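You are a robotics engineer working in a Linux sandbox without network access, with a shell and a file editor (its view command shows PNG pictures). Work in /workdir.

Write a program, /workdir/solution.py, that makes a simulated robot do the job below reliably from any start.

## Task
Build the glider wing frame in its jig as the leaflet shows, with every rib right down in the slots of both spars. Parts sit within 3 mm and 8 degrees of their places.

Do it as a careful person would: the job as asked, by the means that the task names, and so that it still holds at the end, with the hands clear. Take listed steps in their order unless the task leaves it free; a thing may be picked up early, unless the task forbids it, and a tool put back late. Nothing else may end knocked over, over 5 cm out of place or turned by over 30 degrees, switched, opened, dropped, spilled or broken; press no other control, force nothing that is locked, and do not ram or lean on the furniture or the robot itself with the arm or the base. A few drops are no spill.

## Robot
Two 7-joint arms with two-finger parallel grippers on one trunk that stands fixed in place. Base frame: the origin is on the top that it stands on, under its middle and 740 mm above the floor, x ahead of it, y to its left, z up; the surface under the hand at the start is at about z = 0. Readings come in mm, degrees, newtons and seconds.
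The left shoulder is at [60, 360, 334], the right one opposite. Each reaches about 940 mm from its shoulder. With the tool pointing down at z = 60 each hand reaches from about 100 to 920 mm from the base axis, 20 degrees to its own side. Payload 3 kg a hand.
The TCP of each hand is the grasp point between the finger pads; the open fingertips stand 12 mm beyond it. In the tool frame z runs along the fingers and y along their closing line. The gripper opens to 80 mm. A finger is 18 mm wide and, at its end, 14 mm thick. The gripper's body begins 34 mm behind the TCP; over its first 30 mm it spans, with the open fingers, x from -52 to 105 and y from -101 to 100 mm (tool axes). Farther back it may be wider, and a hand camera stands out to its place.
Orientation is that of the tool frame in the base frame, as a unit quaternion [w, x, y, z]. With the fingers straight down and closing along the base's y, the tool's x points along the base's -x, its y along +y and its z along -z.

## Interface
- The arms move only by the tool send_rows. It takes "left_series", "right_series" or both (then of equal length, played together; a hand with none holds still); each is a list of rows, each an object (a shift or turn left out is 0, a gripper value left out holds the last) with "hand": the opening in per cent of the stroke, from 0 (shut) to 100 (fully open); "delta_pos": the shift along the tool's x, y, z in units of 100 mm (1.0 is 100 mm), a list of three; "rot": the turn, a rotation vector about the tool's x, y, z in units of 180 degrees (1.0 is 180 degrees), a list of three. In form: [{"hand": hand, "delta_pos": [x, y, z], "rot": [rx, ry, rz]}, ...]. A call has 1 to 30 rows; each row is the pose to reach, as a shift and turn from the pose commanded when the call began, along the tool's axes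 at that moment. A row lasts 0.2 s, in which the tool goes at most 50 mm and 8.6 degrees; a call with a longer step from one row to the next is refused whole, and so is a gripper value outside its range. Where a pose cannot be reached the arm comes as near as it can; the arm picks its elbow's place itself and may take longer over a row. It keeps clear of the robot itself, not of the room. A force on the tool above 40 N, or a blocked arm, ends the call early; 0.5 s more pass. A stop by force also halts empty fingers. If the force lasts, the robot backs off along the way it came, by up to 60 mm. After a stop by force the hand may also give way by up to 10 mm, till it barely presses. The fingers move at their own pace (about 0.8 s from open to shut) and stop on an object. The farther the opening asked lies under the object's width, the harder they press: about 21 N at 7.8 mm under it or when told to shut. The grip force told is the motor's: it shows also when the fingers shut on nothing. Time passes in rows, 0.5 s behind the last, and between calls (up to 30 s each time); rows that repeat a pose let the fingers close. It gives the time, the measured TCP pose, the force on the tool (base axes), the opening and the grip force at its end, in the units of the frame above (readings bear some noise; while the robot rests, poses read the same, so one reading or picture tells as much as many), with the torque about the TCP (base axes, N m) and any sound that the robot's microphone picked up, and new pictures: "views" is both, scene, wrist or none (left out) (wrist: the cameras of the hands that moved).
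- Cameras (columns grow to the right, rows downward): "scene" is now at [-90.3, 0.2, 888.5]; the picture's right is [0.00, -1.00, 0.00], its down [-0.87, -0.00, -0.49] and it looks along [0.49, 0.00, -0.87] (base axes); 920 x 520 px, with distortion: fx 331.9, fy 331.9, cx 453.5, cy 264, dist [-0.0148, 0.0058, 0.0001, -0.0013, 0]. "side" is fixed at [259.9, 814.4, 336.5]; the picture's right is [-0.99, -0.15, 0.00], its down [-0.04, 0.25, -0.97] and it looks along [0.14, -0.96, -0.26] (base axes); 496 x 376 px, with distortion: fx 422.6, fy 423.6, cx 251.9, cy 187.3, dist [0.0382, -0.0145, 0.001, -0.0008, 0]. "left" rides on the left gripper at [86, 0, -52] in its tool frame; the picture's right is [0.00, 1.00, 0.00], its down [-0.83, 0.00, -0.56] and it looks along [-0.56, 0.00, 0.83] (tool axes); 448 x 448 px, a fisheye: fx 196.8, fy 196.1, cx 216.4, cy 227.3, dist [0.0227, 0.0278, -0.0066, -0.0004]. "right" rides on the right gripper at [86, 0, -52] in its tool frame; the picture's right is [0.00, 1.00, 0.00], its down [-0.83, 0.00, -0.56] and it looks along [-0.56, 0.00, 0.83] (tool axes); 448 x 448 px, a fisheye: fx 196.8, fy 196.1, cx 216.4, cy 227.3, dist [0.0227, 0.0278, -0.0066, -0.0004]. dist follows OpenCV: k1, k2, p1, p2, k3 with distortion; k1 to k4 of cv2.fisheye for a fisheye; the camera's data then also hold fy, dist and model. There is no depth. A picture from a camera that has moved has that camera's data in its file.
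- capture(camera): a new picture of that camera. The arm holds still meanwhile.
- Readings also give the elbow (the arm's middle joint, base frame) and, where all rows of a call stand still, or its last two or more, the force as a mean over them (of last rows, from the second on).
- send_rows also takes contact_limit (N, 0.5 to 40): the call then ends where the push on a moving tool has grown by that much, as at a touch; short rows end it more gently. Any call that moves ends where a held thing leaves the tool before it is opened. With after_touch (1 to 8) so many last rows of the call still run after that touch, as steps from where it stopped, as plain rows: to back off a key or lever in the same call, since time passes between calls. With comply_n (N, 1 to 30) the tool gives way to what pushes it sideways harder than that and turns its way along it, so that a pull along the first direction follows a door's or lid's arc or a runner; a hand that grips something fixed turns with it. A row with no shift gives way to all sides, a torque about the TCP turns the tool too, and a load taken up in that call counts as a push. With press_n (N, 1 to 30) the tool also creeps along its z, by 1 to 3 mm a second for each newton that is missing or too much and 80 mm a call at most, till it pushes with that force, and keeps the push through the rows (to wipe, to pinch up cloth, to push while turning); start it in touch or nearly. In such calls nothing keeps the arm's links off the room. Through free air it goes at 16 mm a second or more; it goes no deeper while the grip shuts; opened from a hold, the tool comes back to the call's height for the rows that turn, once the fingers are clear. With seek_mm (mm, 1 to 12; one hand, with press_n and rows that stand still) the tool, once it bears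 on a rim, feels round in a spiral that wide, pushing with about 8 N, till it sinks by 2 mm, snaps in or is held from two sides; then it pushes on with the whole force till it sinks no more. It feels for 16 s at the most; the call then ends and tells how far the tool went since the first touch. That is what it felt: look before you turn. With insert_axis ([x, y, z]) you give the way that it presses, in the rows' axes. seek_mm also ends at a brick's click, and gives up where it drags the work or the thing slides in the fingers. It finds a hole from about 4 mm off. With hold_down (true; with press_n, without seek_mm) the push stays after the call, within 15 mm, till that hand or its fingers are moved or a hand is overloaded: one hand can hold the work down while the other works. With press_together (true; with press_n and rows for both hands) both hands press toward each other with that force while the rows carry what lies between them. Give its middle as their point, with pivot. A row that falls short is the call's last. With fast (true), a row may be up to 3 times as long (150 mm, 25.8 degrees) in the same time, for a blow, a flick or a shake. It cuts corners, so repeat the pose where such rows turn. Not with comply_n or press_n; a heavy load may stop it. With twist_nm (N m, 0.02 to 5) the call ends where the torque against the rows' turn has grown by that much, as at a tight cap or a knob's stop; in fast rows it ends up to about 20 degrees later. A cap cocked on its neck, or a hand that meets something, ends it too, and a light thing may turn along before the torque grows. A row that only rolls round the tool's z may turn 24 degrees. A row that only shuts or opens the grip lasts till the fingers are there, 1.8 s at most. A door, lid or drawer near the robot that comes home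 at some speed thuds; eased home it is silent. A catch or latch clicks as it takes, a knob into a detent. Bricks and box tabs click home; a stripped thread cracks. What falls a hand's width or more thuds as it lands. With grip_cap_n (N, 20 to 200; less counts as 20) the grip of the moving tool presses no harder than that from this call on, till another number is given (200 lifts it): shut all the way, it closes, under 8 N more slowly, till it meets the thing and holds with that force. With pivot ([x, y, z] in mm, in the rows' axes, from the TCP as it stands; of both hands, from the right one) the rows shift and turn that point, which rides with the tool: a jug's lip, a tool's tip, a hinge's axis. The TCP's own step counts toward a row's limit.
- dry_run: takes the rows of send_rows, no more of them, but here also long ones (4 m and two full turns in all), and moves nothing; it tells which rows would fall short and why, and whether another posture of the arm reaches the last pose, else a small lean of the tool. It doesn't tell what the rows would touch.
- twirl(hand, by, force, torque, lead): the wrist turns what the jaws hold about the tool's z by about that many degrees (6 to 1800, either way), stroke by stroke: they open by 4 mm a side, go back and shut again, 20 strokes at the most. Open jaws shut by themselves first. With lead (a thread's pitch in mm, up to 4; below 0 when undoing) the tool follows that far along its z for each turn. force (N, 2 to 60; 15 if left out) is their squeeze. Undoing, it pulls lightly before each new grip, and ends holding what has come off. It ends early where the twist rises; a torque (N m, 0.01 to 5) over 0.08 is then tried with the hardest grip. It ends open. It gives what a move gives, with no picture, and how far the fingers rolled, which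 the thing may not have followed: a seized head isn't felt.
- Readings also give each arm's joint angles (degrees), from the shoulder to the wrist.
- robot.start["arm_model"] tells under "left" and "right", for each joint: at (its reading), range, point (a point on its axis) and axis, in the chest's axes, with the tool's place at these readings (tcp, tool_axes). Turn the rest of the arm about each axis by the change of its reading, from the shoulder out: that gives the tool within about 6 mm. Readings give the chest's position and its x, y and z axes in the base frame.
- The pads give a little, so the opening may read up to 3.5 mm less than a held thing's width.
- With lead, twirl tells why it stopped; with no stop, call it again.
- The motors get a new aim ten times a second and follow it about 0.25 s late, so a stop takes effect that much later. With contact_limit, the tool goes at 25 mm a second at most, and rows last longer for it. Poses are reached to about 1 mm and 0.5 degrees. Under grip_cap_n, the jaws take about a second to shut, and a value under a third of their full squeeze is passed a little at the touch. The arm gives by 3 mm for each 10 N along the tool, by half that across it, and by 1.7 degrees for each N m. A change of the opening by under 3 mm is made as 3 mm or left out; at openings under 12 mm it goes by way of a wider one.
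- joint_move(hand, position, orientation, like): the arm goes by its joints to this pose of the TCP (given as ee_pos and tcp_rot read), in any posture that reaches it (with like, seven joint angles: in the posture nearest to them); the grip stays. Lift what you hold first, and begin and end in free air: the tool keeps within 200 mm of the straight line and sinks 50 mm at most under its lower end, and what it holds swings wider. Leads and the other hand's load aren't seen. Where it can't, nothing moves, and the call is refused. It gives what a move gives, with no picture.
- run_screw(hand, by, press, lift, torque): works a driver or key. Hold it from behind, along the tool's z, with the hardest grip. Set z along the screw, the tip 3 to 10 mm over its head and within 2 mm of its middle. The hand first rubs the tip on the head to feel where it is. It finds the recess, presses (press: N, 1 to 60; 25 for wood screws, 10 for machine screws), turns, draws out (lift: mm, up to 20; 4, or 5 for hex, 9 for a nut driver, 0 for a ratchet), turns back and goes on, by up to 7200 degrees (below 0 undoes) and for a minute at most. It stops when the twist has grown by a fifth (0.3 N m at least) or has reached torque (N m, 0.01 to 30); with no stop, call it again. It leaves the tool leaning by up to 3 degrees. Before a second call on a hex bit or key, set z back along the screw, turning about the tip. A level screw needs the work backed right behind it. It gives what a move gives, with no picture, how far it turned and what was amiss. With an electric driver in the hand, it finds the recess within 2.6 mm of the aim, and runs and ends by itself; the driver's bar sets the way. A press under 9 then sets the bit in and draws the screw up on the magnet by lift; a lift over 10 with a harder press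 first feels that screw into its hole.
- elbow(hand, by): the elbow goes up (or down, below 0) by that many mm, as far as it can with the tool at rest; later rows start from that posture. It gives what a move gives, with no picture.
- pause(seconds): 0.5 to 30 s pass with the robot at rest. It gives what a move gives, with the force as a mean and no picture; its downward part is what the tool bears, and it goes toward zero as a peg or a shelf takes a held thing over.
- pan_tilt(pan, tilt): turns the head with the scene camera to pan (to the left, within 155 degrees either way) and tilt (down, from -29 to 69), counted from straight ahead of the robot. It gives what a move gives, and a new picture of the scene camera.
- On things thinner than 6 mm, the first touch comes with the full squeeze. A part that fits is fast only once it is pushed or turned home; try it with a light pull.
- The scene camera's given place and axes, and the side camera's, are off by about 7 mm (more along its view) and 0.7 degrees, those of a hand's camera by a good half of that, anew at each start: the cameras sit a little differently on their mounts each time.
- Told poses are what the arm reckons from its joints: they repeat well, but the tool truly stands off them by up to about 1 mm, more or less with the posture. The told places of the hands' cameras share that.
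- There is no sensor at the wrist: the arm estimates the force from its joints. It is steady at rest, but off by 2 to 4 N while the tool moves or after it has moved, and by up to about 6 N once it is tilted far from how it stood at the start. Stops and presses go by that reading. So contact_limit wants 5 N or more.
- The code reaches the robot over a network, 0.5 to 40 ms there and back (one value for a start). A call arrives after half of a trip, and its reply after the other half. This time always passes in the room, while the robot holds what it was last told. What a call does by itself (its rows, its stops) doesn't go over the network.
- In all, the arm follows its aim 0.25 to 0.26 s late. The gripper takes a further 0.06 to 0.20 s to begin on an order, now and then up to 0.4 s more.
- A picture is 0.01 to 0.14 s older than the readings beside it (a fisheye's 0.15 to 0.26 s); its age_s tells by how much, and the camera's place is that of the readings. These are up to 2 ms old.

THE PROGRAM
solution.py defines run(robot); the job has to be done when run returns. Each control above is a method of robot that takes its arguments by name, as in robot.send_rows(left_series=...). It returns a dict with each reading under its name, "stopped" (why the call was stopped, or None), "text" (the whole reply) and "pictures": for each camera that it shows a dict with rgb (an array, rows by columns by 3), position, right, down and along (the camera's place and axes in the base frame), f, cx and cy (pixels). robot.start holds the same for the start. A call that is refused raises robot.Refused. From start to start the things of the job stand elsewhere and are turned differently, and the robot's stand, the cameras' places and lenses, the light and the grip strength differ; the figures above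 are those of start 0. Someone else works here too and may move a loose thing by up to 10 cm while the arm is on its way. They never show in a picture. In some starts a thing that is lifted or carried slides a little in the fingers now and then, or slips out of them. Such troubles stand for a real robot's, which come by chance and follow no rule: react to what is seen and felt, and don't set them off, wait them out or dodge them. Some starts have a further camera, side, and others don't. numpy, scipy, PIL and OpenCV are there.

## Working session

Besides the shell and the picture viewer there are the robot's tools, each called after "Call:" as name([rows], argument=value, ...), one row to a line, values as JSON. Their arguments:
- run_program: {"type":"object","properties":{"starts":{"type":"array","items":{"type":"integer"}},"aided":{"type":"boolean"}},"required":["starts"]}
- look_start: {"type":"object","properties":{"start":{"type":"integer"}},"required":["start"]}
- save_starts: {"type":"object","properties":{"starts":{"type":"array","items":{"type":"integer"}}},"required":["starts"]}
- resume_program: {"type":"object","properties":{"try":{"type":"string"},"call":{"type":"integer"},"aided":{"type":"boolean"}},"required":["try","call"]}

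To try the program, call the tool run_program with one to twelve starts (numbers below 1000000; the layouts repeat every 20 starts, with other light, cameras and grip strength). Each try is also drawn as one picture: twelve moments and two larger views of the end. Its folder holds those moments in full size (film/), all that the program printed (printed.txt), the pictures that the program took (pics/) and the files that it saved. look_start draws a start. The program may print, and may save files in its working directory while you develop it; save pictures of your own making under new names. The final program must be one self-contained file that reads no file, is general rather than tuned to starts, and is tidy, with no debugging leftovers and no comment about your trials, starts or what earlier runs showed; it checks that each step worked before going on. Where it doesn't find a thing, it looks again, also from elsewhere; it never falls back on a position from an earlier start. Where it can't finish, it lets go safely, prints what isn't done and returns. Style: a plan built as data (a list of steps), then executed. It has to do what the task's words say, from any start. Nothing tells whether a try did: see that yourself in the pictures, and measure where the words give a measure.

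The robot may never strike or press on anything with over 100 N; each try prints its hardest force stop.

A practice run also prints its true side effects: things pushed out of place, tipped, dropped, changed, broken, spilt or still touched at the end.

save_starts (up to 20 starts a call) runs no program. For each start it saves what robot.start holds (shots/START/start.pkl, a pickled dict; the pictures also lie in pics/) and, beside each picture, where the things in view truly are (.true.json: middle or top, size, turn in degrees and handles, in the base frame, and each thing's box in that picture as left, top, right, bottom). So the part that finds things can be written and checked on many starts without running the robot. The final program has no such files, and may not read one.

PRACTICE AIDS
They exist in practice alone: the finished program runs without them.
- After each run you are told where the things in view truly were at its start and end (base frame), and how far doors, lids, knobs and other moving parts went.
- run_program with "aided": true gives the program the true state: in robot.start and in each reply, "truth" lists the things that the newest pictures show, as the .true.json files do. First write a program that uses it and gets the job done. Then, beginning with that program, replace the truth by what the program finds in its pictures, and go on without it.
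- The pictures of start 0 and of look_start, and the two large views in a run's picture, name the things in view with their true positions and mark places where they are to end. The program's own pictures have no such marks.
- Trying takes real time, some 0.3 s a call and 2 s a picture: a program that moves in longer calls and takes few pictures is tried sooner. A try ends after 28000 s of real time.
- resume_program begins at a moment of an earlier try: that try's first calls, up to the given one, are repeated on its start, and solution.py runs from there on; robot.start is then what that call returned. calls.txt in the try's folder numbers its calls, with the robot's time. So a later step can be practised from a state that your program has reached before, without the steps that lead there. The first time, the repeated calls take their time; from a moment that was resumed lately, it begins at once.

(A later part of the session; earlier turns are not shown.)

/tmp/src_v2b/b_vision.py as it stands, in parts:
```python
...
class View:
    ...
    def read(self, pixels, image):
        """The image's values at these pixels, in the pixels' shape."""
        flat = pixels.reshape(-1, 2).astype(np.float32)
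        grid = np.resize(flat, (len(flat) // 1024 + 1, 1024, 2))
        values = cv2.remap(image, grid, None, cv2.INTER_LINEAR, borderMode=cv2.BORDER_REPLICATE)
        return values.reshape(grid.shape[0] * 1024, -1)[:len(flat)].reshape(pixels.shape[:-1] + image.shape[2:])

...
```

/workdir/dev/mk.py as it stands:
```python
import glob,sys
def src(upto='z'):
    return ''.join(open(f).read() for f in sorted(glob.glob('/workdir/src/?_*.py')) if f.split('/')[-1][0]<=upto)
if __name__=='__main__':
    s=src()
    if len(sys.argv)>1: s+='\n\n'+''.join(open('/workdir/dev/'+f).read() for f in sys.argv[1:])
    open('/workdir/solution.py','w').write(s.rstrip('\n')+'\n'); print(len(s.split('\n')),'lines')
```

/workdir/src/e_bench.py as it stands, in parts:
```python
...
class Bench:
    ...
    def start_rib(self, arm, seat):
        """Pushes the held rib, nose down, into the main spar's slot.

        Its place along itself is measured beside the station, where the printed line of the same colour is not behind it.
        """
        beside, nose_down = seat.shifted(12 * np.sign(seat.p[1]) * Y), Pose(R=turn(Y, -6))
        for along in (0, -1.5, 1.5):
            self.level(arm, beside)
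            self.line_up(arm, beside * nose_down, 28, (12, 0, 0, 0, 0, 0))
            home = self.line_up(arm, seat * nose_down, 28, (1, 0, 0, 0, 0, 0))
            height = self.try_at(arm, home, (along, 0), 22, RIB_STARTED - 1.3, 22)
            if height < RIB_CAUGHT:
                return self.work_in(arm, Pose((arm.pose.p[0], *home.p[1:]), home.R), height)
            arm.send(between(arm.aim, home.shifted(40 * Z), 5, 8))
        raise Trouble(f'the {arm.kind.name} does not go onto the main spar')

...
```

```bash
cd /workdir; python dev/t57.py | tail -70
```

```text
051_start35/ y  36 fric   10 held 5.6 dx -0.3 | rear 2.0 F  2 dx -0.0 | main -0.2 n 3 tilt 6
051_start35/ y  96 fric   12 held 5.5 dx -0.5 | rear 2.1 F  3 dx -0.6 | main -0.1 n 3 tilt 0
051_start36/ y-145 fric   12 held 5.8 dx 0.1 | rear 1.8 F -0 dx -0.5 | main -0.8 n 3 tilt 0
051_start8/l y -15 fric   11 held 4.7 dx 0.4 | rear 2.6 F 11 dx 0.7 | main -0.9 n 3 tilt 6
051_start8/l y-244 fric   14 held 12.5 dx 0.2 | rear 7.5 F 21 dx 0.8 | main 9.0 n 7 tilt 13
052_start8/l y-256 fric   14 held 4.7 dx 0.1 | rear 2.8 F  4 dx 0.6 | main 1.0 n 3 tilt 0
052_start8/l y  44 fric   11 held 5.4 dx -0.1 | rear 1.7 F  1 dx -0.2 | main -0.6 n 3 tilt 0
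053_start24/ y-145 fric   12 held 3.4 dx -0.3 | rear 2.8 F  5 dx 1.9 | main 3.0 n 5 tilt 6
053_start24/ y  35 fric   12 held 6.1 dx -0.2 | rear 2.8 F 14 dx 2.2 | main 3.7 n 5 tilt 0
053_start25/ y-145 fric   10 held 3.5 dx -0.1 | rear 2.5 F  8 dx 2.3 | main 3.1 n 7 tilt 7
053_start25/ y  35 fric   10 held 5.2 dx -0.3 | rear 3.2 F 12 dx 1.1 | main 4.6 n 5 tilt 0
053_start27/ y-145 fric   15 held 5.0 dx 0.2 | rear 1.9 F  1 dx -0.2 | main -0.3 n 3 tilt 0
053_start27/ y-205 fric   10 held 5.2 dx -0.0 | rear 2.4 F  6 dx 0.1 | main -0.0 n 3 tilt 6
053_start32/ y-144 fric   11 held 3.8 dx 0.2 | rear 2.7 F  6 dx 2.0 | main 3.3 n 7 tilt 8
053_start34/ y-195 fric   11 held 5.9 dx 0.4 | rear 2.7 F  3 dx 0.1 | main -0.2 n 3 tilt 0
053_start34/ y -15 fric   14 held 5.9 dx -0.1 | rear 2.4 F  8 dx -0.5 | main 0.4 n 3 tilt 6
053_start34/ y-254 fric   13 held 5.0 dx -0.0 | rear 2.4 F  4 dx 1.4 | main 0.2 n 3 tilt 0
053_start34/ y  45 fric   11 held 4.2 dx -0.4 | rear 1.0 F  9 dx 0.5 | main 0.4 n 3 tilt 6
053_start37/ y -86 fric    8 held 3.7 dx -0.1 | rear 2.1 F  4 dx -0.6 | main -0.1 n 3 tilt 6
053_start37/ y -26 fric    5 held 4.3 dx -0.0 | rear 3.2 F 13 dx 0.2 | main 0.5 n 3 tilt 6
053_start37/ y-146 fric   14 held 3.7 dx -0.7 | rear 2.7 F  7 dx 1.7 | main 3.3 n 5 tilt 8
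053_start37/ y-206 fric   11 held 6.1 dx -0.2 | rear 2.9 F  4 dx -0.5 | main 0.5 n 3 tilt 2
053_start37/ y  95 fric    8 held 4.5 dx -0.5 | rear 2.0 F  6 dx -1.1 | main 0.3 n 3 tilt 8
053_start39/ y  34 fric   12 held 5.1 dx 0.5 | rear 2.3 F 10 dx -0.2 | main 0.7 n 3 tilt 0
053_start39/ y-206 fric   13 held 3.9 dx -0.5 | rear 0.7 F 13 dx -0.9 | main -0.2 n 3 tilt 6
053_start40/ y-145 fric   13 held 3.7 dx 0.0 | rear 1.7 F  1 dx -0.7 | main -0.7 n 3 tilt 0
053_start43/ y-145 fric   14 held 6.1 dx 0.1 | rear 0.7 F 16 dx -1.2 | main -0.3 n 3 tilt 0
053_start43/ y-205 fric   13 held 4.7 dx -0.5 | rear 2.4 F 12 dx 3.0 | main 0.1 n 3 tilt 13
053_start46/ y  37 fric   16 held 3.6 dx 0.2 | rear 0.7 F  6 dx -0.6 | main 0.4 n 3 tilt 0
053_start46/ y-205 fric   10 held 6.2 dx -0.1 | rear 2.0 F  5 dx -0.2 | main 0.4 n 3 tilt 8
053_start46/ y  98 fric   10 held 3.5 dx -0.1 | rear 2.5 F  4 dx 0.8 | main 0.6 n 3 tilt 2
053_start50/ y-205 fric   12 held 4.7 dx -0.1 | rear 2.1 F  1 dx -0.3 | main 0.2 n 3 tilt 0
053_start50/ y  95 fric   12 held 5.5 dx 0.1 | rear 2.0 F  3 dx -0.6 | main 0.1 n 3 tilt 0
059_start76/ y -25 fric    6 held 4.5 dx -0.3 | rear 2.3 F  8 dx 0.1 | main 2.1 n 7 tilt 0
059_start76/ y  34 fric    9 held 5.7 dx 0.1 | rear 2.7 F 12 dx -0.2 | main 1.9 n 7 tilt 0
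059_start76/ y-206 fric   10 held 4.4 dx -0.6 | rear 3.1 F  9 dx 0.5 | main 1.8 n 5 tilt 5
059_start76/ y  95 fric    1 held 5.6 dx 0.3 | rear 2.8 F  1 dx 0.2 | main 2.1 n 7 tilt 0
069_start67/ y  35 fric   17 held 4.7 dx -0.3 | rear 0.8 F 16 dx 0.1 | main -0.0 n 3 tilt 0
069_start67/ y-205 fric    9 held 5.6 dx -0.1 | rear 2.7 F  6 dx 0.4 | main -0.2 n 3 tilt 6
069_start67/ y  96 fric   12 held 5.2 dx -0.4 | rear 0.3 F  7 dx -0.5 | main 0.2 n 3 tilt 8
069_start76/ y -22 fric    5 held 4.2 dx 0.5 | rear 1.8 F  7 dx 0.2 | main 2.5 n 5 tilt 9
069_start76/ y-144 fric   10 held 5.8 dx -0.0 | rear 3.2 F  5 dx 1.6 | main 2.8 n 5 tilt 0
069_start76/ y  38 fric   16 held 5.2 dx 0.1 | rear 2.8 F  3 dx 0.6 | main -0.5 n 3 tilt 0
069_start76/ y  93 fric    5 held 6.0 dx 0.3 | rear 3.0 F  2 dx 0.0 | main -0.1 n 3 tilt 8
075_start16/ y -37 fric    3 held 7.9 dx 0.7 | rear 6.4 F 21 dx 1.1 | main 9.8 n 7 tilt 0
075_start16/ y -22 fric    4 held 7.5 dx 0.5 | rear 12.1 F 24 dx 0.5 | main 3.9 n 7 tilt 0
075_start56/ y -25 fric    6 held 3.5 dx 0.2 | rear 3.1 F  3 dx 0.8 | main 3.3 n 5 tilt 8
075_start56/ y  34 fric    6 held 5.1 dx 0.3 | rear 2.8 F  7 dx -0.1 | main -0.0 n 3 tilt 8
075_start56/ y-205 fric    9 held 5.7 dx 0.0 | rear 1.9 F  6 dx -0.8 | main 0.3 n 3 tilt 7
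075_start76/ y-205 fric    8 held 5.2 dx -0.1 | rear 2.6 F  5 dx 0.5 | main 2.2 n 5 tilt 6
075_start76/ y  96 fric   13 held 5.4 dx -0.3 | rear 3.1 F  4 dx 0.8 | main -0.2 n 3 tilt 0
080_start16/ y  34 fric   11 held 4.4 dx 0.3 | rear 1.2 F 12 dx 0.0 | main -0.3 n 3 tilt 0
080_start16/ y-205 fric   10 held 4.8 dx -0.1 | rear 2.5 F  4 dx -0.1 | main 0.2 n 3 tilt 6
080_start16/ y  96 fric   20 held 4.0 dx -0.0 | rear 2.3 F 10 dx 3.0 | main -0.0 n 3 tilt 10
080_start44/ y -85 fric    6 held 4.9 dx 0.2 | rear 2.6 F  3 dx 0.2 | main -0.3 n 3 tilt 7
080_start44/ y  34 fric   17 held 5.2 dx 0.2 | rear 3.0 F 17 dx 3.3 | main 5.1 n 7 tilt 12
080_start44/ y-205 fric   12 held 5.0 dx -0.6 | rear 3.1 F 11 dx 2.5 | main 4.5 n 7 tilt 0
080_start44/ y  94 fric   11 held 5.8 dx 0.4 | rear 2.5 F 10 dx 2.6 | main 4.3 n 5 tilt 0
080_start45/ y -25 fric    5 held 5.3 dx -0.1 | rear 2.3 F  7 dx 1.3 | main -0.0 n 3 tilt 6
080_start45/ y-145 fric   15 held 5.1 dx 0.0 | rear 1.7 F 12 dx 0.0 | main -0.1 n 3 tilt 0
080_start45/ y  34 fric   16 held 3.5 dx -0.3 | rear 1.0 F 10 dx -0.7 | main -0.0 n 3 tilt 7
080_start45/ y  94 fric    7 held 5.0 dx -0.1 | rear 2.2 F  0 dx 0.2 | main 0.2 n 3 tilt 1
080_start47/ y -86 fric    8 held 3.7 dx 0.8 | rear 2.3 F  5 dx -0.6 | main -0.3 n 3 tilt 6
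080_start47/ y-146 fric   12 held 6.0 dx 0.3 | rear 1.6 F 13 dx -0.5 | main -0.2 n 3 tilt 6
080_start47/ y  35 fric    7 held 5.3 dx 0.1 | rear 2.8 F  8 dx 1.1 | main 3.5 n 5 tilt 0
080_start48/ y -75 fric    6 held 5.5 dx -0.0 | rear 3.1 F  4 dx 1.1 | main -0.0 n 3 tilt 7
080_start48/ y -15 fric   13 held 5.6 dx 0.3 | rear 3.1 F 11 dx 2.5 | main 4.0 n 7 tilt 0
080_start48/ y-255 fric    5 held 5.4 dx 0.0 | rear 2.7 F  8 dx 2.2 | main 0.1 n 3 tilt 0
083_start44/ y  34 fric   14 held 5.4 dx 0.2 | rear 1.3 F 17 dx 0.4 | main 0.3 n 3 tilt 0
[ 4.5  8.  11.  13.  15. ]
```

```bash
cd /workdir; grep -n "nose_down" src/e_bench.py; sed -i 's/Pose(R=turn(Y, -6))/Pose(R=turn(Y, -4))/' src/e_bench.py; grep -n "nose_down =" src/e_bench.py; python dev/mk.py log.py
```

```text
580:        beside, nose_down = seat.shifted(12 * np.sign(seat.p[1]) * Y), Pose(R=turn(Y, -6))
583:            self.line_up(arm, beside * nose_down, 28, (12, 0, 0, 0, 0, 0))
584:            home = self.line_up(arm, seat * nose_down, 28, (1, 0, 0, 0, 0, 0))
580:        beside, nose_down = seat.shifted(12 * np.sign(seat.p[1]) * Y), Pose(R=turn(Y, -4))
1863 lines
```

Call:
run_program(starts=[44,48,24,25,37,32], aided=true)

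```text
start 44: the program ran to its end; ended at 1296 s after 980 calls; force stops 0; side effects: none; picture: runs/086_start44/film.png
truly, at the start (base frame, mm): main spar middle [521.0, -55.0, 20.0], turned -90.0 degrees; rear spar middle [485.0, -55.0, 17.0], turned -90.0 degrees; wing rib middle [367.0, 290.0, 22.0], turned -90.0 degrees; wing rib middle [375.0, 245.0, 24.0], turned -90.0 degrees; wing rib middle [371.0, 200.0, 23.0], turned -90.0 degrees; wing rib middle [371.0, -310.0, 23.0], turned -90.0 degrees; wing rib middle [367.0, -355.0, 22.0], turned -90.0 degrees; wing rib middle [375.0, -400.0, 24.0], turned -90.0 degrees; carbon tube middle [449.0, -55.0, 14.0], turned -90.0 degrees; servo saddle middle [674.0, -320.0, 20.0], turned 94.0 degrees; leaflet middle [645.0, -64.0, 133.0], turned -88.0 degrees; balsa carton middle [500.0, 420.0, 30.0], turned 0.0 degrees
truly, at the end (base frame, mm): main spar middle [255.0, -55.0, 19.0], turned -90.0 degrees; rear spar middle [317.0, -55.0, 16.0], turned -90.0 degrees; wing rib middle [287.0, -205.0, 23.0], turned -90.0 degrees; wing rib middle [295.0, -85.0, 25.0], turned -90.0 degrees; wing rib middle [291.0, -145.0, 24.0], turned -90.0 degrees; wing rib middle [291.0, 35.0, 24.0], turned -90.0 degrees; wing rib middle [287.0, 95.0, 23.0], turned -90.0 degrees; wing rib middle [295.0, -25.0, 25.0], turned -90.0 degrees; carbon tube middle [277.0, -54.0, 32.0], turned -90.0 degrees; servo saddle middle [316.0, -55.0, 29.0], turned 90.0 degrees; film carton middle [500.0, -530.0, 30.0], turned -180.0 degrees; balsa carton middle [500.0, 420.0, 30.0], turned 0.0 degrees; leaflet middle [645.0, -64.0, 133.0], turned -88.0 degrees; clip-in motor middle [524.0, 666.0, 35.0], turned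 -90.0 degrees
left white rib into both spars: the white rib stands 2.7 mm high at the main spar and 0.1 mm at the rear one
The wing frame is built.

start 48: the program ran to its end; ended at 1000 s after 754 calls; force stops 0; side effects: none; picture: runs/086_start48/film.png
truly, at the start (base frame, mm): main spar middle [521.0, -105.0, 20.0], turned -90.0 degrees; rear spar middle [485.0, -105.0, 17.0], turned -90.0 degrees; wing rib middle [367.0, 240.0, 22.0], turned -90.0 degrees; wing rib middle [375.0, 195.0, 24.0], turned -90.0 degrees; wing rib middle [371.0, 150.0, 23.0], turned -90.0 degrees; wing rib middle [371.0, -360.0, 23.0], turned -90.0 degrees; wing rib middle [367.0, -405.0, 22.0], turned -90.0 degrees; wing rib middle [375.0, -450.0, 24.0], turned -90.0 degrees; carbon tube middle [449.0, -105.0, 14.0], turned -90.0 degrees; servo saddle middle [624.0, -374.0, 20.0], turned -41.0 degrees; balsa carton middle [500.0, 370.0, 30.0], turned 0.0 degrees; leaflet middle [637.0, -94.0, 133.0], turned -91.0 degrees; film carton middle [500.0, -580.0, 30.0], turned -180.0 degrees
truly, at the end (base frame, mm): main spar middle [255.0, -105.0, 19.0], turned -90.0 degrees; rear spar middle [317.0, -105.0, 16.0], turned -90.0 degrees; wing rib middle [287.0, -255.0, 23.0], turned -90.0 degrees; wing rib middle [295.0, -135.0, 25.0], turned -90.0 degrees; wing rib middle [291.0, -195.0, 24.0], turned -90.0 degrees; wing rib middle [291.0, -15.0, 24.0], turned -90.0 degrees; wing rib middle [287.0, 45.0, 23.0], turned -90.0 degrees; wing rib middle [295.0, -75.0, 25.0], turned -90.0 degrees; carbon tube middle [278.0, -105.0, 32.0], turned -90.0 degrees; servo saddle middle [317.0, -105.0, 29.0], turned -90.0 degrees; film carton middle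 [500.0, -580.0, 30.0], turned -180.0 degrees; balsa carton middle [500.0, 370.0, 30.0], turned 0.0 degrees; leaflet middle [637.0, -94.0, 133.0], turned -91.0 degrees; clip-in motor middle [524.0, 616.0, 35.0], turned -90.0 degrees
The wing frame is built.

start 24: the program ran to its end; ended at 1413 s after 1057 calls; force stops 1, the hardest at 63 N; side effects: none; picture: runs/086_start24/film.png
truly, at the start (base frame, mm): main spar middle [521.0, -55.0, 20.0], turned -90.0 degrees; rear spar middle [485.0, -55.0, 17.0], turned -90.0 degrees; wing rib middle [367.0, 290.0, 22.0], turned -90.0 degrees; wing rib middle [375.0, 245.0, 24.0], turned -90.0 degrees; wing rib middle [371.0, 200.0, 23.0], turned -90.0 degrees; wing rib middle [371.0, -310.0, 23.0], turned -90.0 degrees; wing rib middle [367.0, -355.0, 22.0], turned -90.0 degrees; wing rib middle [375.0, -400.0, 24.0], turned -90.0 degrees; carbon tube middle [449.0, -55.0, 14.0], turned -90.0 degrees; servo saddle middle [674.0, -320.0, 20.0], turned 94.0 degrees; leaflet middle [645.0, -64.0, 133.0], turned -88.0 degrees; film carton middle [500.0, -530.0, 30.0], turned -180.0 degrees; balsa carton middle [500.0, 420.0, 30.0], turned 0.0 degrees
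truly, at the end (base frame, mm): main spar middle [255.0, -55.0, 19.0], turned -90.0 degrees; rear spar middle [317.0, -55.0, 16.0], turned -90.0 degrees; wing rib middle [287.0, -205.0, 23.0], turned -90.0 degrees; wing rib middle [295.0, -85.0, 25.0], turned -90.0 degrees; wing rib middle [291.0, -145.0, 24.0], turned -90.0 degrees; wing rib middle [291.0, 35.0, 24.0], turned -90.0 degrees; wing rib middle [287.0, 94.0, 23.0], turned -90.0 degrees; wing rib middle [295.0, -25.0, 25.0], turned -90.0 degrees; carbon tube middle [277.0, -55.0, 32.0], turned -90.0 degrees; servo saddle middle [317.0, -55.0, 29.0], turned 90.0 degrees; film carton middle [500.0, -530.0, 30.0], turned -180.0 degrees; balsa carton middle [500.0, 420.0, 30.0], turned 0.0 degrees; leaflet middle [645.0, -64.0, 133.0], turned -88.0 degrees; clip-in motor middle [524.0, 666.0, 35.0], turned -90.0 degrees
right white rib into both spars: the white rib stands 2.7 mm high at the main spar and 1.9 mm at the rear one
left white rib into both spars: the white rib stands 3.8 mm high at the main spar and 2.2 mm at the rear one
The wing frame is built.

start 25: the program ran to its end; ended at 1025 s after 763 calls; force stops 0; side effects: none; picture: runs/086_start25/film.png
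truly, at the start (base frame, mm): main spar middle [521.0, -55.0, 20.0], turned -90.0 degrees; rear spar middle [485.0, -55.0, 17.0], turned -90.0 degrees; wing rib middle [367.0, 290.0, 22.0], turned -90.0 degrees; wing rib middle [375.0, 245.0, 24.0], turned -90.0 degrees; wing rib middle [371.0, 200.0, 23.0], turned -90.0 degrees; wing rib middle [371.0, -310.0, 23.0], turned -90.0 degrees; wing rib middle [367.0, -355.0, 22.0], turned -90.0 degrees; wing rib middle [375.0, -400.0, 24.0], turned -90.0 degrees; carbon tube middle [449.0, -55.0, 14.0], turned -90.0 degrees; servo saddle middle [674.0, -343.0, 20.0], turned -62.0 degrees; leaflet middle [642.0, -67.0, 133.0], turned -89.0 degrees; balsa carton middle [500.0, 420.0, 30.0], turned 0.0 degrees; film carton middle [500.0, -530.0, 30.0], turned -180.0 degrees
truly, at the end (base frame, mm): main spar middle [255.0, -55.0, 19.0], turned -90.0 degrees; rear spar middle [317.0, -55.0, 16.0], turned -90.0 degrees; wing rib middle [287.0, -205.0, 23.0], turned -90.0 degrees; wing rib middle [295.0, -85.0, 25.0], turned -90.0 degrees; wing rib middle [291.0, -145.0, 24.0], turned -90.0 degrees; wing rib middle [291.0, 35.0, 24.0], turned -90.0 degrees; wing rib middle [287.0, 95.0, 23.0], turned -90.0 degrees; wing rib middle [295.0, -25.0, 25.0], turned -90.0 degrees; carbon tube middle [277.0, -56.0, 32.0], turned -90.0 degrees; servo saddle middle [317.0, -55.0, 29.0], turned -90.0 degrees; film carton middle [500.0, -530.0, 30.0], turned -180.0 degrees; balsa carton middle [500.0, 420.0, 30.0], turned 0.0 degrees; leaflet middle [642.0, -67.0, 133.0], turned -89.0 degrees; clip-in motor middle [524.0, 666.0, 35.0], turned -90.0 degrees
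The wing frame is built.

start 37: the program ran to its end; ended at 1058 s after 800 calls; force stops 0; side effects: none; picture: runs/086_start37/film.png
truly, at the start (base frame, mm): main spar middle [521.0, -55.0, 20.0], turned -90.0 degrees; rear spar middle [485.0, -55.0, 17.0], turned -90.0 degrees; wing rib middle [367.0, 290.0, 22.0], turned -90.0 degrees; wing rib middle [375.0, 245.0, 24.0], turned -90.0 degrees; wing rib middle [371.0, 200.0, 23.0], turned -90.0 degrees; wing rib middle [371.0, -310.0, 23.0], turned -90.0 degrees; wing rib middle [367.0, -355.0, 22.0], turned -90.0 degrees; wing rib middle [375.0, -400.0, 24.0], turned -90.0 degrees; carbon tube middle [449.0, -55.0, 14.0], turned -90.0 degrees; servo saddle middle [569.0, -339.0, 20.0], turned -18.0 degrees; balsa carton middle [500.0, 420.0, 30.0], turned 0.0 degrees; leaflet middle [651.0, -70.0, 133.0], turned -91.0 degrees; film carton middle [500.0, -530.0, 30.0], turned -180.0 degrees
truly, at the end (base frame, mm): main spar middle [255.0, -55.0, 19.0], turned -90.0 degrees; rear spar middle [317.0, -55.0, 16.0], turned -90.0 degrees; wing rib middle [287.0, -205.0, 23.0], turned -90.0 degrees; wing rib middle [295.0, -85.0, 25.0], turned -90.0 degrees; wing rib middle [291.0, -145.0, 24.0], turned -90.0 degrees; wing rib middle [291.0, 35.0, 24.0], turned -90.0 degrees; wing rib middle [287.0, 95.0, 23.0], turned -90.0 degrees; wing rib middle [295.0, -25.0, 25.0], turned -90.0 degrees; carbon tube middle [277.0, -55.0, 32.0], turned -90.0 degrees; servo saddle middle [318.0, -55.0, 29.0], turned 90.0 degrees; film carton middle [500.0, -530.0, 30.0], turned -180.0 degrees; balsa carton middle [500.0, 420.0, 30.0], turned 0.0 degrees; leaflet middle [651.0, -70.0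, 133.0], turned -91.0 degrees; clip-in motor middle [524.0, 666.0, 35.0], turned -90.0 degrees
The wing frame is built.

start 32: the program ran to its end; ended at 1159 s after 838 calls; force stops 0; side effects: none; picture: runs/086_start32/film.png
truly, at the start (base frame, mm): main spar middle [521.0, -55.0, 20.0], turned -90.0 degrees; rear spar middle [485.0, -55.0, 17.0], turned -90.0 degrees; wing rib middle [367.0, 290.0, 22.0], turned -90.0 degrees; wing rib middle [375.0, 245.0, 24.0], turned -90.0 degrees; wing rib middle [371.0, 200.0, 23.0], turned -90.0 degrees; wing rib middle [371.0, -310.0, 23.0], turned -90.0 degrees; wing rib middle [367.0, -355.0, 22.0], turned -90.0 degrees; wing rib middle [375.0, -400.0, 24.0], turned -90.0 degrees; carbon tube middle [432.0, -41.0, 10.0], turned -91.0 degrees; servo saddle middle [617.0, -382.0, 20.0], turned 124.0 degrees; leaflet middle [642.0, -68.0, 133.0], turned -90.0 degrees; balsa carton middle [500.0, 420.0, 30.0], turned 0.0 degrees; film carton middle [500.0, -530.0, 30.0], turned -180.0 degrees
truly, at the end (base frame, mm): main spar middle [255.0, -55.0, 19.0], turned -90.0 degrees; rear spar middle [317.0, -55.0, 16.0], turned -90.0 degrees; wing rib middle [287.0, -205.0, 23.0], turned -90.0 degrees; wing rib middle [295.0, -85.0, 25.0], turned -90.0 degrees; wing rib middle [291.0, -145.0, 24.0], turned -90.0 degrees; wing rib middle [291.0, 35.0, 24.0], turned -90.0 degrees; wing rib middle [287.0, 95.0, 23.0], turned -90.0 degrees; wing rib middle [295.0, -24.0, 25.0], turned -90.0 degrees; carbon tube middle [277.0, -54.0, 32.0], turned -90.0 degrees; servo saddle middle [318.0, -55.0, 29.0], turned -90.0 degrees; film carton middle [500.0, -530.0, 30.0], turned -180.0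 degrees; balsa carton middle [500.0, 420.0, 30.0], turned 0.0 degrees; leaflet middle [642.0, -68.0, 133.0], turned -90.0 degrees; clip-in motor middle [524.0, 666.0, 35.0], turned -90.0 degrees
right orange rib into both spars: the orange rib has slipped out of the fingers
The wing frame is built.
```

```bash
cd /workdir; python dev/t57.py | grep 086; grep -vE "refine|lines|stock|grasp|leaflet " runs/086_start24/log.txt | sed -n '/right white rib/,/every rib/p' | cut -c1-210; grep -n -i "force\|stop" runs/086_start24/calls.txt | head
```

```text
086_start24/ y-145 fric   10 held 4.2 dx 0.0 | rear 2.5 F  9 dx 2.1 | main 3.5 n 7 tilt 7
086_start24/ y  35 fric   12 held 4.8 dx -0.2 | rear 3.2 F 13 dx 2.5 | main 4.8 n 7 tilt 13
086_start24/ y-205 fric   12 held 5.0 dx -0.2 | rear 2.7 F 12 dx 2.5 | main -0.2 n 3 tilt 13
086_start25/ y  34 fric   11 held 4.6 dx 0.2 | rear 1.9 F  5 dx -0.1 | main 0.2 n 3 tilt 0
086_start25/ y-204 fric   12 held 4.7 dx -0.2 | rear 1.9 F  7 dx -0.4 | main 0.3 n 3 tilt 6
086_start32/ y-146 fric   11 held 5.1 dx 0.7 | rear 3.2 F  2 dx -0.3 | main -0.5 n 3 tilt 0
086_start32/ y  35 fric   12 held 5.3 dx 0.4 | rear 3.2 F 14 dx 1.1 | main -0.5 n 3 tilt 6
086_start32/ y  94 fric    9 held 4.8 dx -0.6 | rear 2.5 F 11 dx 3.0 | main 4.2 n 5 tilt 10
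086_start37/ y-146 fric    9 held 4.0 dx 0.4 | rear 3.2 F  5 dx 1.9 | main 3.1 n 7 tilt 6
086_start37/ y-205 fric   18 held 3.6 dx -0.2 | rear 1.7 F  4 dx -0.5 | main 0.3 n 3 tilt 0
086_start44/ y -26 fric    8 held 3.6 dx 0.1 | rear 2.5 F  7 dx 1.7 | main 3.4 n 5 tilt 6
086_start44/ y-146 fric   10 held 4.8 dx 0.0 | rear 6.0 F 23 dx 0.2 | main 2.1 n 6 tilt 0
086_start44/ y  35 fric    7 held 4.1 dx -0.3 | rear 3.1 F  7 dx 2.0 | main 3.5 n 7 tilt 6
086_start44/ y-203 fric   14 held 5.3 dx -0.6 | rear 3.1 F  3 dx 0.4 | main 0.5 n 3 tilt 0
086_start48/ y -15 fric   12 held 5.5 dx 0.4 | rear 2.0 F  8 dx -0.4 | main -0.2 n 3 tilt 0
086_start48/ y-255 fric    6 held 6.2 dx -0.1 | rear 1.4 F  8 dx 0.3 | main -0.0 n 3 tilt 6
 404.5 STEP right white rib into both spars call 300 cpu 28
 429.7   took white rib gap 5.7 slip [ 0.08  0.    0.15  0.   -0.07  0.  ] call 314
 444.5     press 270,-157 -> -0.4 | 11.3/-1 8.5/-1 5.6/-3 2.7/-2 -0.1/-1 -0.2/6 -0.2/14 -0.3/17 -0.4/18 0.2/-2 | xy [ 0.67 -0.38]
 445.4   level [ 3.5 -0.  29.5][-0.  14.1  0. ]
 447.6   home [ 256.9 -156.9   38.7][-0.  10.1 -0.1] gap 5.7 call 330
 449.8   home [ 257.2 -145.1   38.7][-0.  10.1  0.1] gap 5.7 call 332
 458.7     press 257,-145 -> 4.2 | 18.2/-0 17.8/4 16.0/7 14.5/10 12.1/11 8.7/12 4.2/9 4.5/1 | xy [0.03 0.77]
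 469.1    !! moved main spar [255.0, -55.0, 19.0] -90.0 -> [256.0, -55.0, 19.0] -90.0 7
 472.9     press 319,-140 -> 2.5 | 13.2/1 10.2/2 7.8/6 5.7/7 4.3/7 2.5/9 4.9/0 | xy [2.14 0.17]
 487.2     press 252,-140 -> 3.5 | 7.3/0 4.7/2 4.4/7 3.8/14 3.7/18 3.6/19 3.5/22 5.3/0 | xy [ 0.24 -0.43]
 499.2     press 319,-140 -> 2.3 | 5.0/3 3.4/4 2.6/8 2.4/16 2.3/20 4.4/-1 | xy [ 1.74 -0.33]
 513.9     press 268,-140 -> 3.0 | 4.9/2 4.5/6 4.1/11 3.5/18 3.2/24 3.1/27 3.0/31 4.9/0 | xy [ 1.14 -0.38]
 529.1     press 319,-140 -> 2.0 | 4.1/3 2.7/6 2.5/10 2.4/17 2.2/24 2.0/28 2.0/30 4.5/-0 | xy [ 1.04 -0.43]
 543.9     press 260,-140 -> 2.7 | 4.4/2 3.9/9 3.7/14 3.3/20 3.1/26 2.9/31 2.7/33 4.4/-1 | xy [ 1.04 -0.6 ]
 559.0     press 319,-140 -> 1.9 | 3.7/2 2.5/7 2.3/13 2.2/19 2.1/25 2.0/30 1.9/32 4.0/2 | xy [ 0.44 -0.13]
 560.9 TROUBLE the white rib stands 2.7 mm high at the main spar and 1.9 mm at the rear one
 568.3 STEP right white rib into both spars call 422 cpu 34
 584.6     press 319,-140 -> 3.1 | 13.3/-0 10.7/-1 7.7/0 4.9/-1 3.1/2 5.4/-1 | xy [0.54 0.27]
 596.0     press 252,-140 -> 3.3 | 5.1/1 4.0/4 3.6/10 3.5/14 3.3/21 4.7/-0 | xy [ 0.24 -0.53]
 608.0     press 319,-140 -> 2.2 | 3.4/4 2.6/6 2.4/11 2.3/17 2.2/22 3.9/1 | xy [ 0.74 -0.43]
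 622.6    !! moved wing rib [295.0, -25.0, 24.0] -90.0 -> [295.0, -25.0, 27.0] -90.0 2
 622.6     press 268,-140 -> 2.8 | 4.5/2 3.9/7 3.4/15 3.2/18 3.0/26 2.9/28 2.8/32 4.7/0 | xy [ 0.84 -0.18]
 639.0     press 319,-140 -> -0.2 | 3.4/0 1.2/-0 0.2/5 -0.0/12 -0.1/18 -0.2/26 -0.2/28 -0.2/30 2.3/-1 | xy [-0.26 -0.73]
 655.0     press 260,-140 -> -0.5 | 2.9/0 0.3/-0 -0.2/7 -0.3/13 -0.3/19 -0.5/26 -0.5/30 -0.5/33 1.1/-2 | xy [ 0.04 -0.  ]
 670.2     press 319,-140 -> -0.3 | 0.5/-1 0.2/6 0.1/11 -0.0/18 -0.0/24 -0.3/31 -0.3/32 2.4/-2 | xy [ 0.34 -0.53]
 672.1 STEP left white rib into both spars call 498 cpu 35
 692.2   took white rib gap 5.7 slip [-0.28  0.    0.53  0.   -0.04  0.  ] call 510
 706.4     press 271,47 -> -0.7 | 11.0/-1 8.3/0 5.3/0 2.4/1 -0.4/4 -0.5/9 -0.6/17 -0.7/18 -0.4/1 | xy [0.69 0.12]
 707.5   level [ 3.9 -0.  28.8][ 0. 14.  0.]
 709.7   home [258.2  46.4  38.5][ 0.2 10.  -0.1] gap 5.7 call 526
 711.8   home [258.1  34.6  38.4][ 0.2 10.  -0.1] gap 5.7 call 528
 720.6     press 258,35 -> 4.8 | 19.3/0 17.3/4 15.2/8 14.3/12 12.3/14 9.0/13 4.8/11 5.1/1 | xy [-0.19 -0.67]
 736.4     press 319,40 -> 3.2 | 11.1/-1 9.4/1 7.9/4 6.4/7 4.2/10 3.6/12 3.2/13 5.4/1 | xy [2.54 0.26]
 747.8     press 252,40 -> 4.8 | 6.0/-0 5.5/5 5.2/12 4.8/19 4.8/20 6.5/-0 | xy [0.23 0.37]
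 756.9    !! moved main spar [256.0, -55.0, 19.0] -90.0 -> [256.0, -55.0, 19.0] -90.0 13
 761.1     press 319,40 -> 2.9 | 6.6/2 4.8/7 3.4/11 3.0/17 3.0/19 2.9/22 5.2/-1 | xy [1.74 0.16]
 775.8     press 268,40 -> 3.9 | 6.1/2 5.2/9 5.0/14 4.7/20 4.4/28 4.3/27 3.9/32 5.6/-0 | xy [1.74 0.32]
 789.3     press 319,40 -> 2.7 | 4.7/3 3.5/8 3.0/13 2.9/17 2.7/24 2.7/28 4.7/-0 | xy [1.64 0.26]
 790.4    !! moved main spar [256.0, -55.0, 19.0] -90.0 -> [256.0, -55.0, 19.0] -90.0 7
 790.4    !! moved wing rib [295.0, -85.0, 25.0] -90.0 -> [295.0, -85.0, 28.0] -90.0 3
 796.9    !! moved wing rib [295.0, -85.0, 28.0] -90.0 -> [295.0, -85.0, 25.0] -90.0 0
 802.6     press 260,40 -> 3.8 | 5.0/5 4.6/10 4.5/18 4.3/25 4.1/28 3.8/33 5.5/1 | xy [1.63 0.39]
 817.7     press 319,40 -> 2.2 | 5.0/3 3.3/6 2.8/13 2.8/20 2.3/23 2.2/30 2.2/32 4.1/-1 | xy [2.34 0.86]
 819.5 TROUBLE the white rib stands 3.8 mm high at the main spar and 2.2 mm at the rear one
 824.9 STEP left white rib into both spars call 616 cpu 41
 845.4     press 319,40 -> 3.2 | 12.2/0 9.6/-0 6.5/-1 4.7/3 3.7/7 3.3/8 3.2/9 5.2/-1 | xy [1.34 0.06]
 846.6    !! moved wing rib [295.0, -85.0, 25.0] -90.0 -> [295.0, -85.0, 28.0] -90.0 2
 856.9     press 252,40 -> 4.3 | 5.8/1 5.0/6 4.8/11 4.5/19 4.3/21 6.2/0 | xy [0.53 0.07]
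 869.6     press 319,40 -> 2.8 | 4.4/3 3.2/8 3.0/15 2.9/19 2.8/22 4.3/1 | xy [ 1.34 -0.04]
 878.0    !! moved wing rib [295.0, -85.0, 28.0] -90.0 -> [295.0, -85.0, 25.0] -90.0 1
 883.7     press 268,40 -> 3.7 | 5.7/3 4.8/8 4.4/14 4.2/22 4.0/26 3.7/29 5.4/-0 | xy [1.94 0.12]
 898.6     press 319,40 -> 2.3 | 4.4/2 3.8/6 2.7/11 2.5/19 2.4/26 2.4/27 2.3/32 4.4/-0 | xy [1.34 0.36]
 899.7    !! moved wing rib [295.0, -85.0, 25.0] -90.0 -> [295.0, -85.0, 28.0] -90.0 2
 907.5    !! moved wing rib [295.0, -85.0, 28.0] -90.0 -> [295.0, -85.0, 25.0] -90.0 1
 909.7    !! moved wing rib [295.0, -85.0, 25.0] -90.0 -> [294.0, -85.0, 28.0] -90.0 2
 909.7    ## call 677 stopped in row 2 (right hand): the force on the tool passed its limit at 63 N (the readings are from after the stop); the commanded pose is now the measured one []
 910.5     press 260,40 -> -0.0 | 4.7/3 4.1/11 3.9/15 3.6/24 3.5/31 -0.0/2 2.3/-0 | xy [-0.07 -0.91]
 924.3     press 319,40 -> 0.2 | 2.1/-0 0.4/5 0.3/10 0.3/19 0.2/26 0.2/32 2.4/-2 | xy [0.14 0.16]
 926.1 STEP right blue rib into both spars call 690 cpu 41
 951.4   took blue rib gap 5.6 slip [-0.33  0.   -0.1   0.   -0.11  0.  ] call 704
 967.2     press 270,-217 -> 0.1 | 11.4/-0 8.6/-1 5.8/-1 2.0/-0 0.7/2 0.3/8 0.2/14 0.1/18 0.1/20 0.5/-1 | xy [ 1.19 -0.37]
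 968.4   level [ 3.9  0.  30.2][-0.  14.1 -0. ]
 970.7   home [ 257.7 -217.1   39.8][-0.  10.1  0.1] gap 5.6 call 720
 972.9   home [ 258. -205.   40.][-0.  10.1  0.3] gap 5.6 call 722
 981.6     press 258,-205 -> 5.0 | 18.9/0 17.5/4 16.1/8 14.7/11 12.5/12 10.2/14 5.0/10 5.4/2 | xy [-0.17  0.83]
 990.8    !! moved wing rib [294.0, -85.0, 28.0] -90.0 -> [296.0, -85.0, 26.0] -90.0 1
 994.8    !! moved main spar [256.0, -55.0, 19.0] -90.0 -> [257.0, -55.0, 21.0] -90.0 13
 996.1    !! moved wing rib [291.0, 35.0, 24.0] -90.0 -> [292.0, 35.0, 27.0] -90.0 2
 996.1     press 319,-200 -> 2.7 | 11.9/0 9.2/4 8.2/7 5.9/7 5.4/12 2.7/10 4.9/1 | xy [ 2.51 -0.33]
 997.2    !! moved main spar [257.0, -55.0, 21.0] -90.0 -> [255.0, -55.0, 19.0] -90.0 5
1010.4     press 252,-200 -> -0.2 | 6.4/2 5.6/6 5.2/11 3.0/12 0.1/12 -0.2/19 -0.2/20 1.3/-0 | xy [ 1.31 -0.33]
1023.9     press 319,-200 -> -0.2 | 2.0/-0 0.2/2 0.0/8 -0.1/14 -0.2/18 -0.2/20 0.8/-1 | xy [ 0.11 -0.53]
1025.7 STEP left blue rib into both spars call 765 cpu 46
1048.7   took blue rib gap 5.6 slip [-0.45  0.   -0.03  0.    0.2   0.  ] call 778
1064.1     press 271,107 -> -0.5 | 11.2/-1 7.8/-1 4.5/-0 1.5/0 -0.2/2 -0.3/10 -0.4/15 -0.5/20 -0.2/1 | xy [0.52 0.33]
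1065.0   level [ 3.9 -0.  29.5][ 0.  13.8  0. ]
1067.2   home [258.  105.5  39.1][-0.   9.8 -0.2] gap 5.6 call 794
1069.4   home [257.5  93.8  39.2][-0.   9.8 -0.1] gap 5.6 call 796
1079.5     press 257,94 -> 8.7 | 18.5/0 17.1/5 15.3/7 14.0/9 10.2/7 9.5/15 8.8/18 8.7/22 8.9/0 | xy [0.45 0.35]
1084.2     press 258,94 -> 5.2 | 8.6/7 8.4/15 5.2/11 5.2/1 | xy [-0.3  0.2]
1095.4     press 319,100 -> 2.8 | 11.8/-0 8.5/-0 6.2/0 2.8/1 5.0/-1 | xy [0.16 0.16]
1101.5    !! moved wing rib [292.0, 35.0, 27.0] -90.0 -> [291.0, 35.0, 24.0] -90.0 0
1108.2     press 252,100 -> 0.3 | 6.1/-0 4.3/6 4.0/9 0.4/8 0.3/16 0.3/20 2.3/-1 | xy [-0.24  0.17]
1121.8     press 319,100 -> -0.2 | 2.9/-1 0.3/-1 0.0/7 -0.1/13 -0.1/18 -0.2/22 2.0/-1 | xy [0.16 0.16]
1123.6 STEP every rib right down call 842 cpu 51
```

```bash
cd /workdir; grep -vE "refine|lines|stock|grasp|leaflet " runs/086_start44/log.txt | sed -n '/left white rib/,/right blue/p' | cut -c1-210
```

```text
 563.3 STEP left white rib into both spars call 413 cpu 33
 587.0   took white rib gap 5.6 slip [-0.11  0.   -0.01  0.   -0.36  0.  ] call 426
 601.7     press 271,47 -> -1.8 | 10.0/2 7.3/2 3.8/2 1.8/1 -1.3/0 -1.5/8 -1.7/15 -1.7/17 -1.8/22 -1.5/-0 | xy [1.33 0.18]
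 602.6   level [ 4.  -0.  28.2][-0.  14.4  0. ]
 604.8   home [257.7  46.6  37.6][-0.1 10.4 -0.2] gap 5.6 call 442
 606.9   home [257.6  34.7  37.4][-0.3 10.4 -0.2] gap 5.6 call 444
 616.5     press 258,35 -> 4.1 | 18.9/-0 18.3/5 16.3/9 13.5/2 12.0/12 9.7/16 9.6/20 4.1/10 4.4/-0 | xy [-0.26 -0.4 ]
 626.9    !! moved main spar [255.0, -55.0, 19.0] -90.0 -> [256.0, -54.0, 20.0] -90.0 6
 626.9    !! moved wing rib [291.0, -146.0, 23.0] -90.0 -> [291.0, -144.0, 25.0] -90.0 1
 630.7     press 319,40 -> 3.1 | 11.8/1 9.7/0 7.1/2 6.6/6 4.2/6 3.1/7 5.1/-2 | xy [2.01 0.24]
 642.0     press 252,40 -> 3.5 | 5.9/-0 4.4/3 4.0/11 3.6/18 3.5/21 5.5/-2 | xy [ 0.31 -0.05]
 655.3     press 319,40 -> 2.4 | 5.1/0 3.3/4 2.6/10 2.5/17 2.4/20 2.4/21 4.6/-2 | xy [ 1.11 -0.06]
 668.3     press 268,40 -> 3.2 | 4.6/2 4.3/10 4.0/15 3.5/22 3.3/27 3.2/29 4.9/-0 | xy [ 0.91 -0.03]
 684.6     press 319,40 -> 1.5 | 3.7/3 2.6/6 2.4/14 2.3/21 2.2/25 1.7/26 1.6/28 1.5/33 3.3/-2 | xy [3.41 0.24]
 697.9     press 260,40 -> 2.7 | 4.4/1 3.9/10 3.4/15 3.2/22 2.9/30 2.7/32 4.9/1 | xy [ 1.11 -0.04]
 712.8     press 319,40 -> 0.1 | 3.5/4 2.5/8 2.3/15 2.2/22 2.1/29 0.1/27 0.1/33 1.4/-2 | xy [-0.29  0.44]
 714.7 TROUBLE the white rib stands 2.7 mm high at the main spar and 0.1 mm at the rear one
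 722.1 STEP left white rib into both spars call 533 cpu 39
 735.8     press 319,40 -> 2.8 | 11.9/0 8.9/1 5.8/2 2.8/-1 5.0/-0 | xy [-0.09 -0.06]
 750.0     press 252,40 -> -0.1 | 6.3/-1 3.3/-2 0.4/-2 0.1/6 -0.0/13 -0.0/18 -0.1/20 2.3/-3 | xy [0.31 0.25]
 763.2     press 319,40 -> 0.2 | 1.9/-3 0.5/2 0.3/8 0.2/15 0.2/19 0.2/21 1.6/-2 | xy [0.11 0.64]
 765.1 STEP right blue rib into both spars call 566 cpu 39
```

```bash
cd /workdir; cat dev/res.py; sed -n 526,552p runs/086_start24/calls.txt | cut -c1-200; grep -n "def let_go" -A12 src/d_arm.py
```

```text
# python dev/res.py RUN CALL [STEPS]: dev build that resumes at the step begun at this call
import sys,glob,pickle,subprocess
subprocess.run(['python','/workdir/dev/mk.py','log.py'])
S=pickle.load(open(glob.glob(f'/workdir/runs/{sys.argv[1]}*/dev.pkl')[0],'rb'))['states'][int(sys.argv[2])]
if int(sys.argv[1][:3])<66: S['seated']=[i+2 for i in S['seated']]
if len(sys.argv)>3: S['steps']=int(sys.argv[3])
open('/workdir/solution.py','a').write('\n_restore(%r)\n'%S+''.join(open('/workdir/dev/'+f).read() for f in sys.argv[4:])); print(S['name'])
526 709.7 s send_rows
527 710.9 s send_rows
528 711.8 s send_rows
529 713.1 s send_rows
530 714.0 s send_rows
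531 715.0 s send_rows
532 715.9 s send_rows
533 716.8 s send_rows
534 717.8 s send_rows
535 718.7 s send_rows
536 719.6 s send_rows
537 720.6 s send_rows
538 722.1 s send_rows
539 723.2 s send_rows
540 724.4 s send_rows
541 725.7 s send_rows
542 727.0 s send_rows
543 728.4 s send_rows
544 729.7 s send_rows
545 731.0 s send_rows
546 732.4 s send_rows
547 733.7 s send_rows
548 735.0 s send_rows
549 736.4 s send_rows
550 737.5 s send_rows
551 738.6 s send_rows
552 739.8 s send_rows
145:    def let_go(self, opening, away):
146-        self.kind = None
147-        self.grip(opening)
148-        self.move(self.aim.shifted(2 * unit(away)), self.aim.shifted(away), pace=15)
149-
150-    def look(self):
151-        view = View(self.send([self.aim] * 2, views='wrist')['pictures'][self.side])
152-        view.pose, view.covers = self.pose * self.mount, [(hand_cover(self.gap), self.pose)]
153-        return view
154-
155-    def press(self, home, goal, force):
156-        """Sinks straight toward home, till goal mm above it or till it pushes with the force.
157-
```

```bash
cd /workdir; cat > dev/t58.py <<'E'
import glob,re,sys
for f in sorted(glob.glob('runs/08[06]*/log.txt')):
    L=open(f).read().split('\n'); C=[(int(l.split()[0]),float(l.split()[1])) for l in open(f.replace('log.txt','calls.txt')) if l[0].isdigit()]
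    step=None
    for i,l in enumerate(L):
        m=re.search(r'STEP (.*) call (\d+)',l)
        if m: step=(m[1],int(m[2]))
        if '  level' not in l: continue
        P=[]
        for l2 in L[i+1:]:
            if 'level' in l2 or 'STEP' in l2 or 'TROUBLE' in l2: break
            m=re.search(r'([\d.]+) +press (\d+),(-?\d+) -> (-?[\d.]+) ',l2)
            if m: P.append((int(m[2]),float(m[4]),float(m[1])))
        k=[j for j,p in enumerate(P) if p[0]>300]
        if not k or k[0]==0 or len(P)<k[0]+2: continue
        k=k[0]
        if P[k+1][1]>2.5:
            c=min(C,key=lambda c:abs(c[1]-P[k-1][2]))[0]
            print(f[5:16],step,'resume',c+2,[p[1] for p in P[k-1:]])
E
python dev/t58.py; grep -n "def _restore" -A28 dev/log.py
```

```text
080_start44 ('left white rib into both spars', 336) resume 380 [5.2, 3.0, 5.1, 2.9, 4.1, 2.5, 3.9, 2.6]
080_start44 ('right blue rib into both spars', 685) resume 729 [5.0, 3.1, 4.5, 2.3, 3.9, -0.1, -0.5, -0.3]
080_start44 ('left blue rib into both spars', 805) resume 848 [5.8, 2.5, 4.3, 0.3, 0.5, 0.1]
080_start47 ('left white rib into both spars', 333) resume 374 [5.3, 2.8, 3.5, 1.9, -0.1, -0.2]
080_start48 ('left white rib into both spars', 344) resume 385 [5.6, 3.1, 4.0, 2.3, 3.6, 2.1, 3.3, 2.1]
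086_start24 ('right white rib into both spars', 300) resume 343 [4.2, 2.5, 3.5, 2.3, 3.0, 2.0, 2.7, 1.9]
086_start24 ('left white rib into both spars', 498) resume 539 [4.8, 3.2, 4.8, 2.9, 3.9, 2.7, 3.8, 2.2]
086_start32 ('left blue rib into both spars', 516) resume 559 [4.8, 2.5, 4.2, -1.1, -0.1, -0.5]
086_start37 ('right white rib into both spars', 262) resume 306 [4.0, 3.2, 3.1, 2.3, 2.9, 0.1, -0.4, 0.1]
086_start44 ('left orange rib into both spars', 203) resume 250 [3.6, 2.5, 3.4, 2.1, 0.0, -0.1]
086_start44 ('left white rib into both spars', 413) resume 456 [4.1, 3.1, 3.5, 2.4, 3.2, 1.5, 2.7, 0.1]
95:def _restore(S):
96-    global PLAN
97-    full = PLAN
98-    def init(b, robot):
99-        up = lambda t: t and Pose(*t)
100-        b.robot, b.jig, b.leaflet, b.head_error = robot, up(S['jig']), up(S['leaflet']), up(S['head_error'])
101-        b.loose = {k: [up(p) for p in l] for k, l in zip(KINDS, S['loose'])}
102-        b.seated = [(full[i][2]['kind'], full[i][2]['seat']) for i in S['seated']]
103-        b.astray, b.origin, b.tried = S.get('astray', False), up(S.get('origin')) or Pose(), [up(p) for p in S.get('tried', [])]
104-        for side, d in zip(('left', 'right'), S['arms']):
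105-            a = Arm.__new__(Arm); a.robot, a.side, a.sign = robot, side, 1 if side == 'left' else -1; a.shoulder = np.array([60, 360 * a.sign, 334])
106-            a.bias, a.mount, a.aim, a.kind, a.held, a.dropped = np.array(d['bias']), up(d['mount']), up(d['aim']), None, None, None
107-            a.read(robot.start); setattr(b, side, a)
108-        b.last_arm = getattr(b, S['last']); b.arms = b.left, b.right
109-    Bench.__init__ = init
110-    first = [n for n, _, _ in full].index(S['name'])
111-    PLAN = [(n, s if first <= i < first + S.get('steps', 99) else (lambda b, **k: None), a) for i, (n, s, a) in enumerate(full)]
112-def _named(name, skill):
113-    def f(b, **k):
114-        b.step = name; _B.append(b); LOG('STEP', name, 'call', b.robot.n, 'cpu %.0f' % time.process_time()); _states[b.robot.n] = _state(b, name)
115-        return getattr(b, skill.__name__)(**k)
116-    return f
117-PLAN = [(n, _named(n, s), a) for n, s, a in PLAN]
118-_run = run
119-def run(robot):
120-    global _F, _G
121-    _F, _G = open('log.txt', 'w'), open('trace.txt', 'w', buffering=1)
122-    try: _run(Spy(robot))
123-    except Exception: LOG(traceback.format_exc()); raise
```

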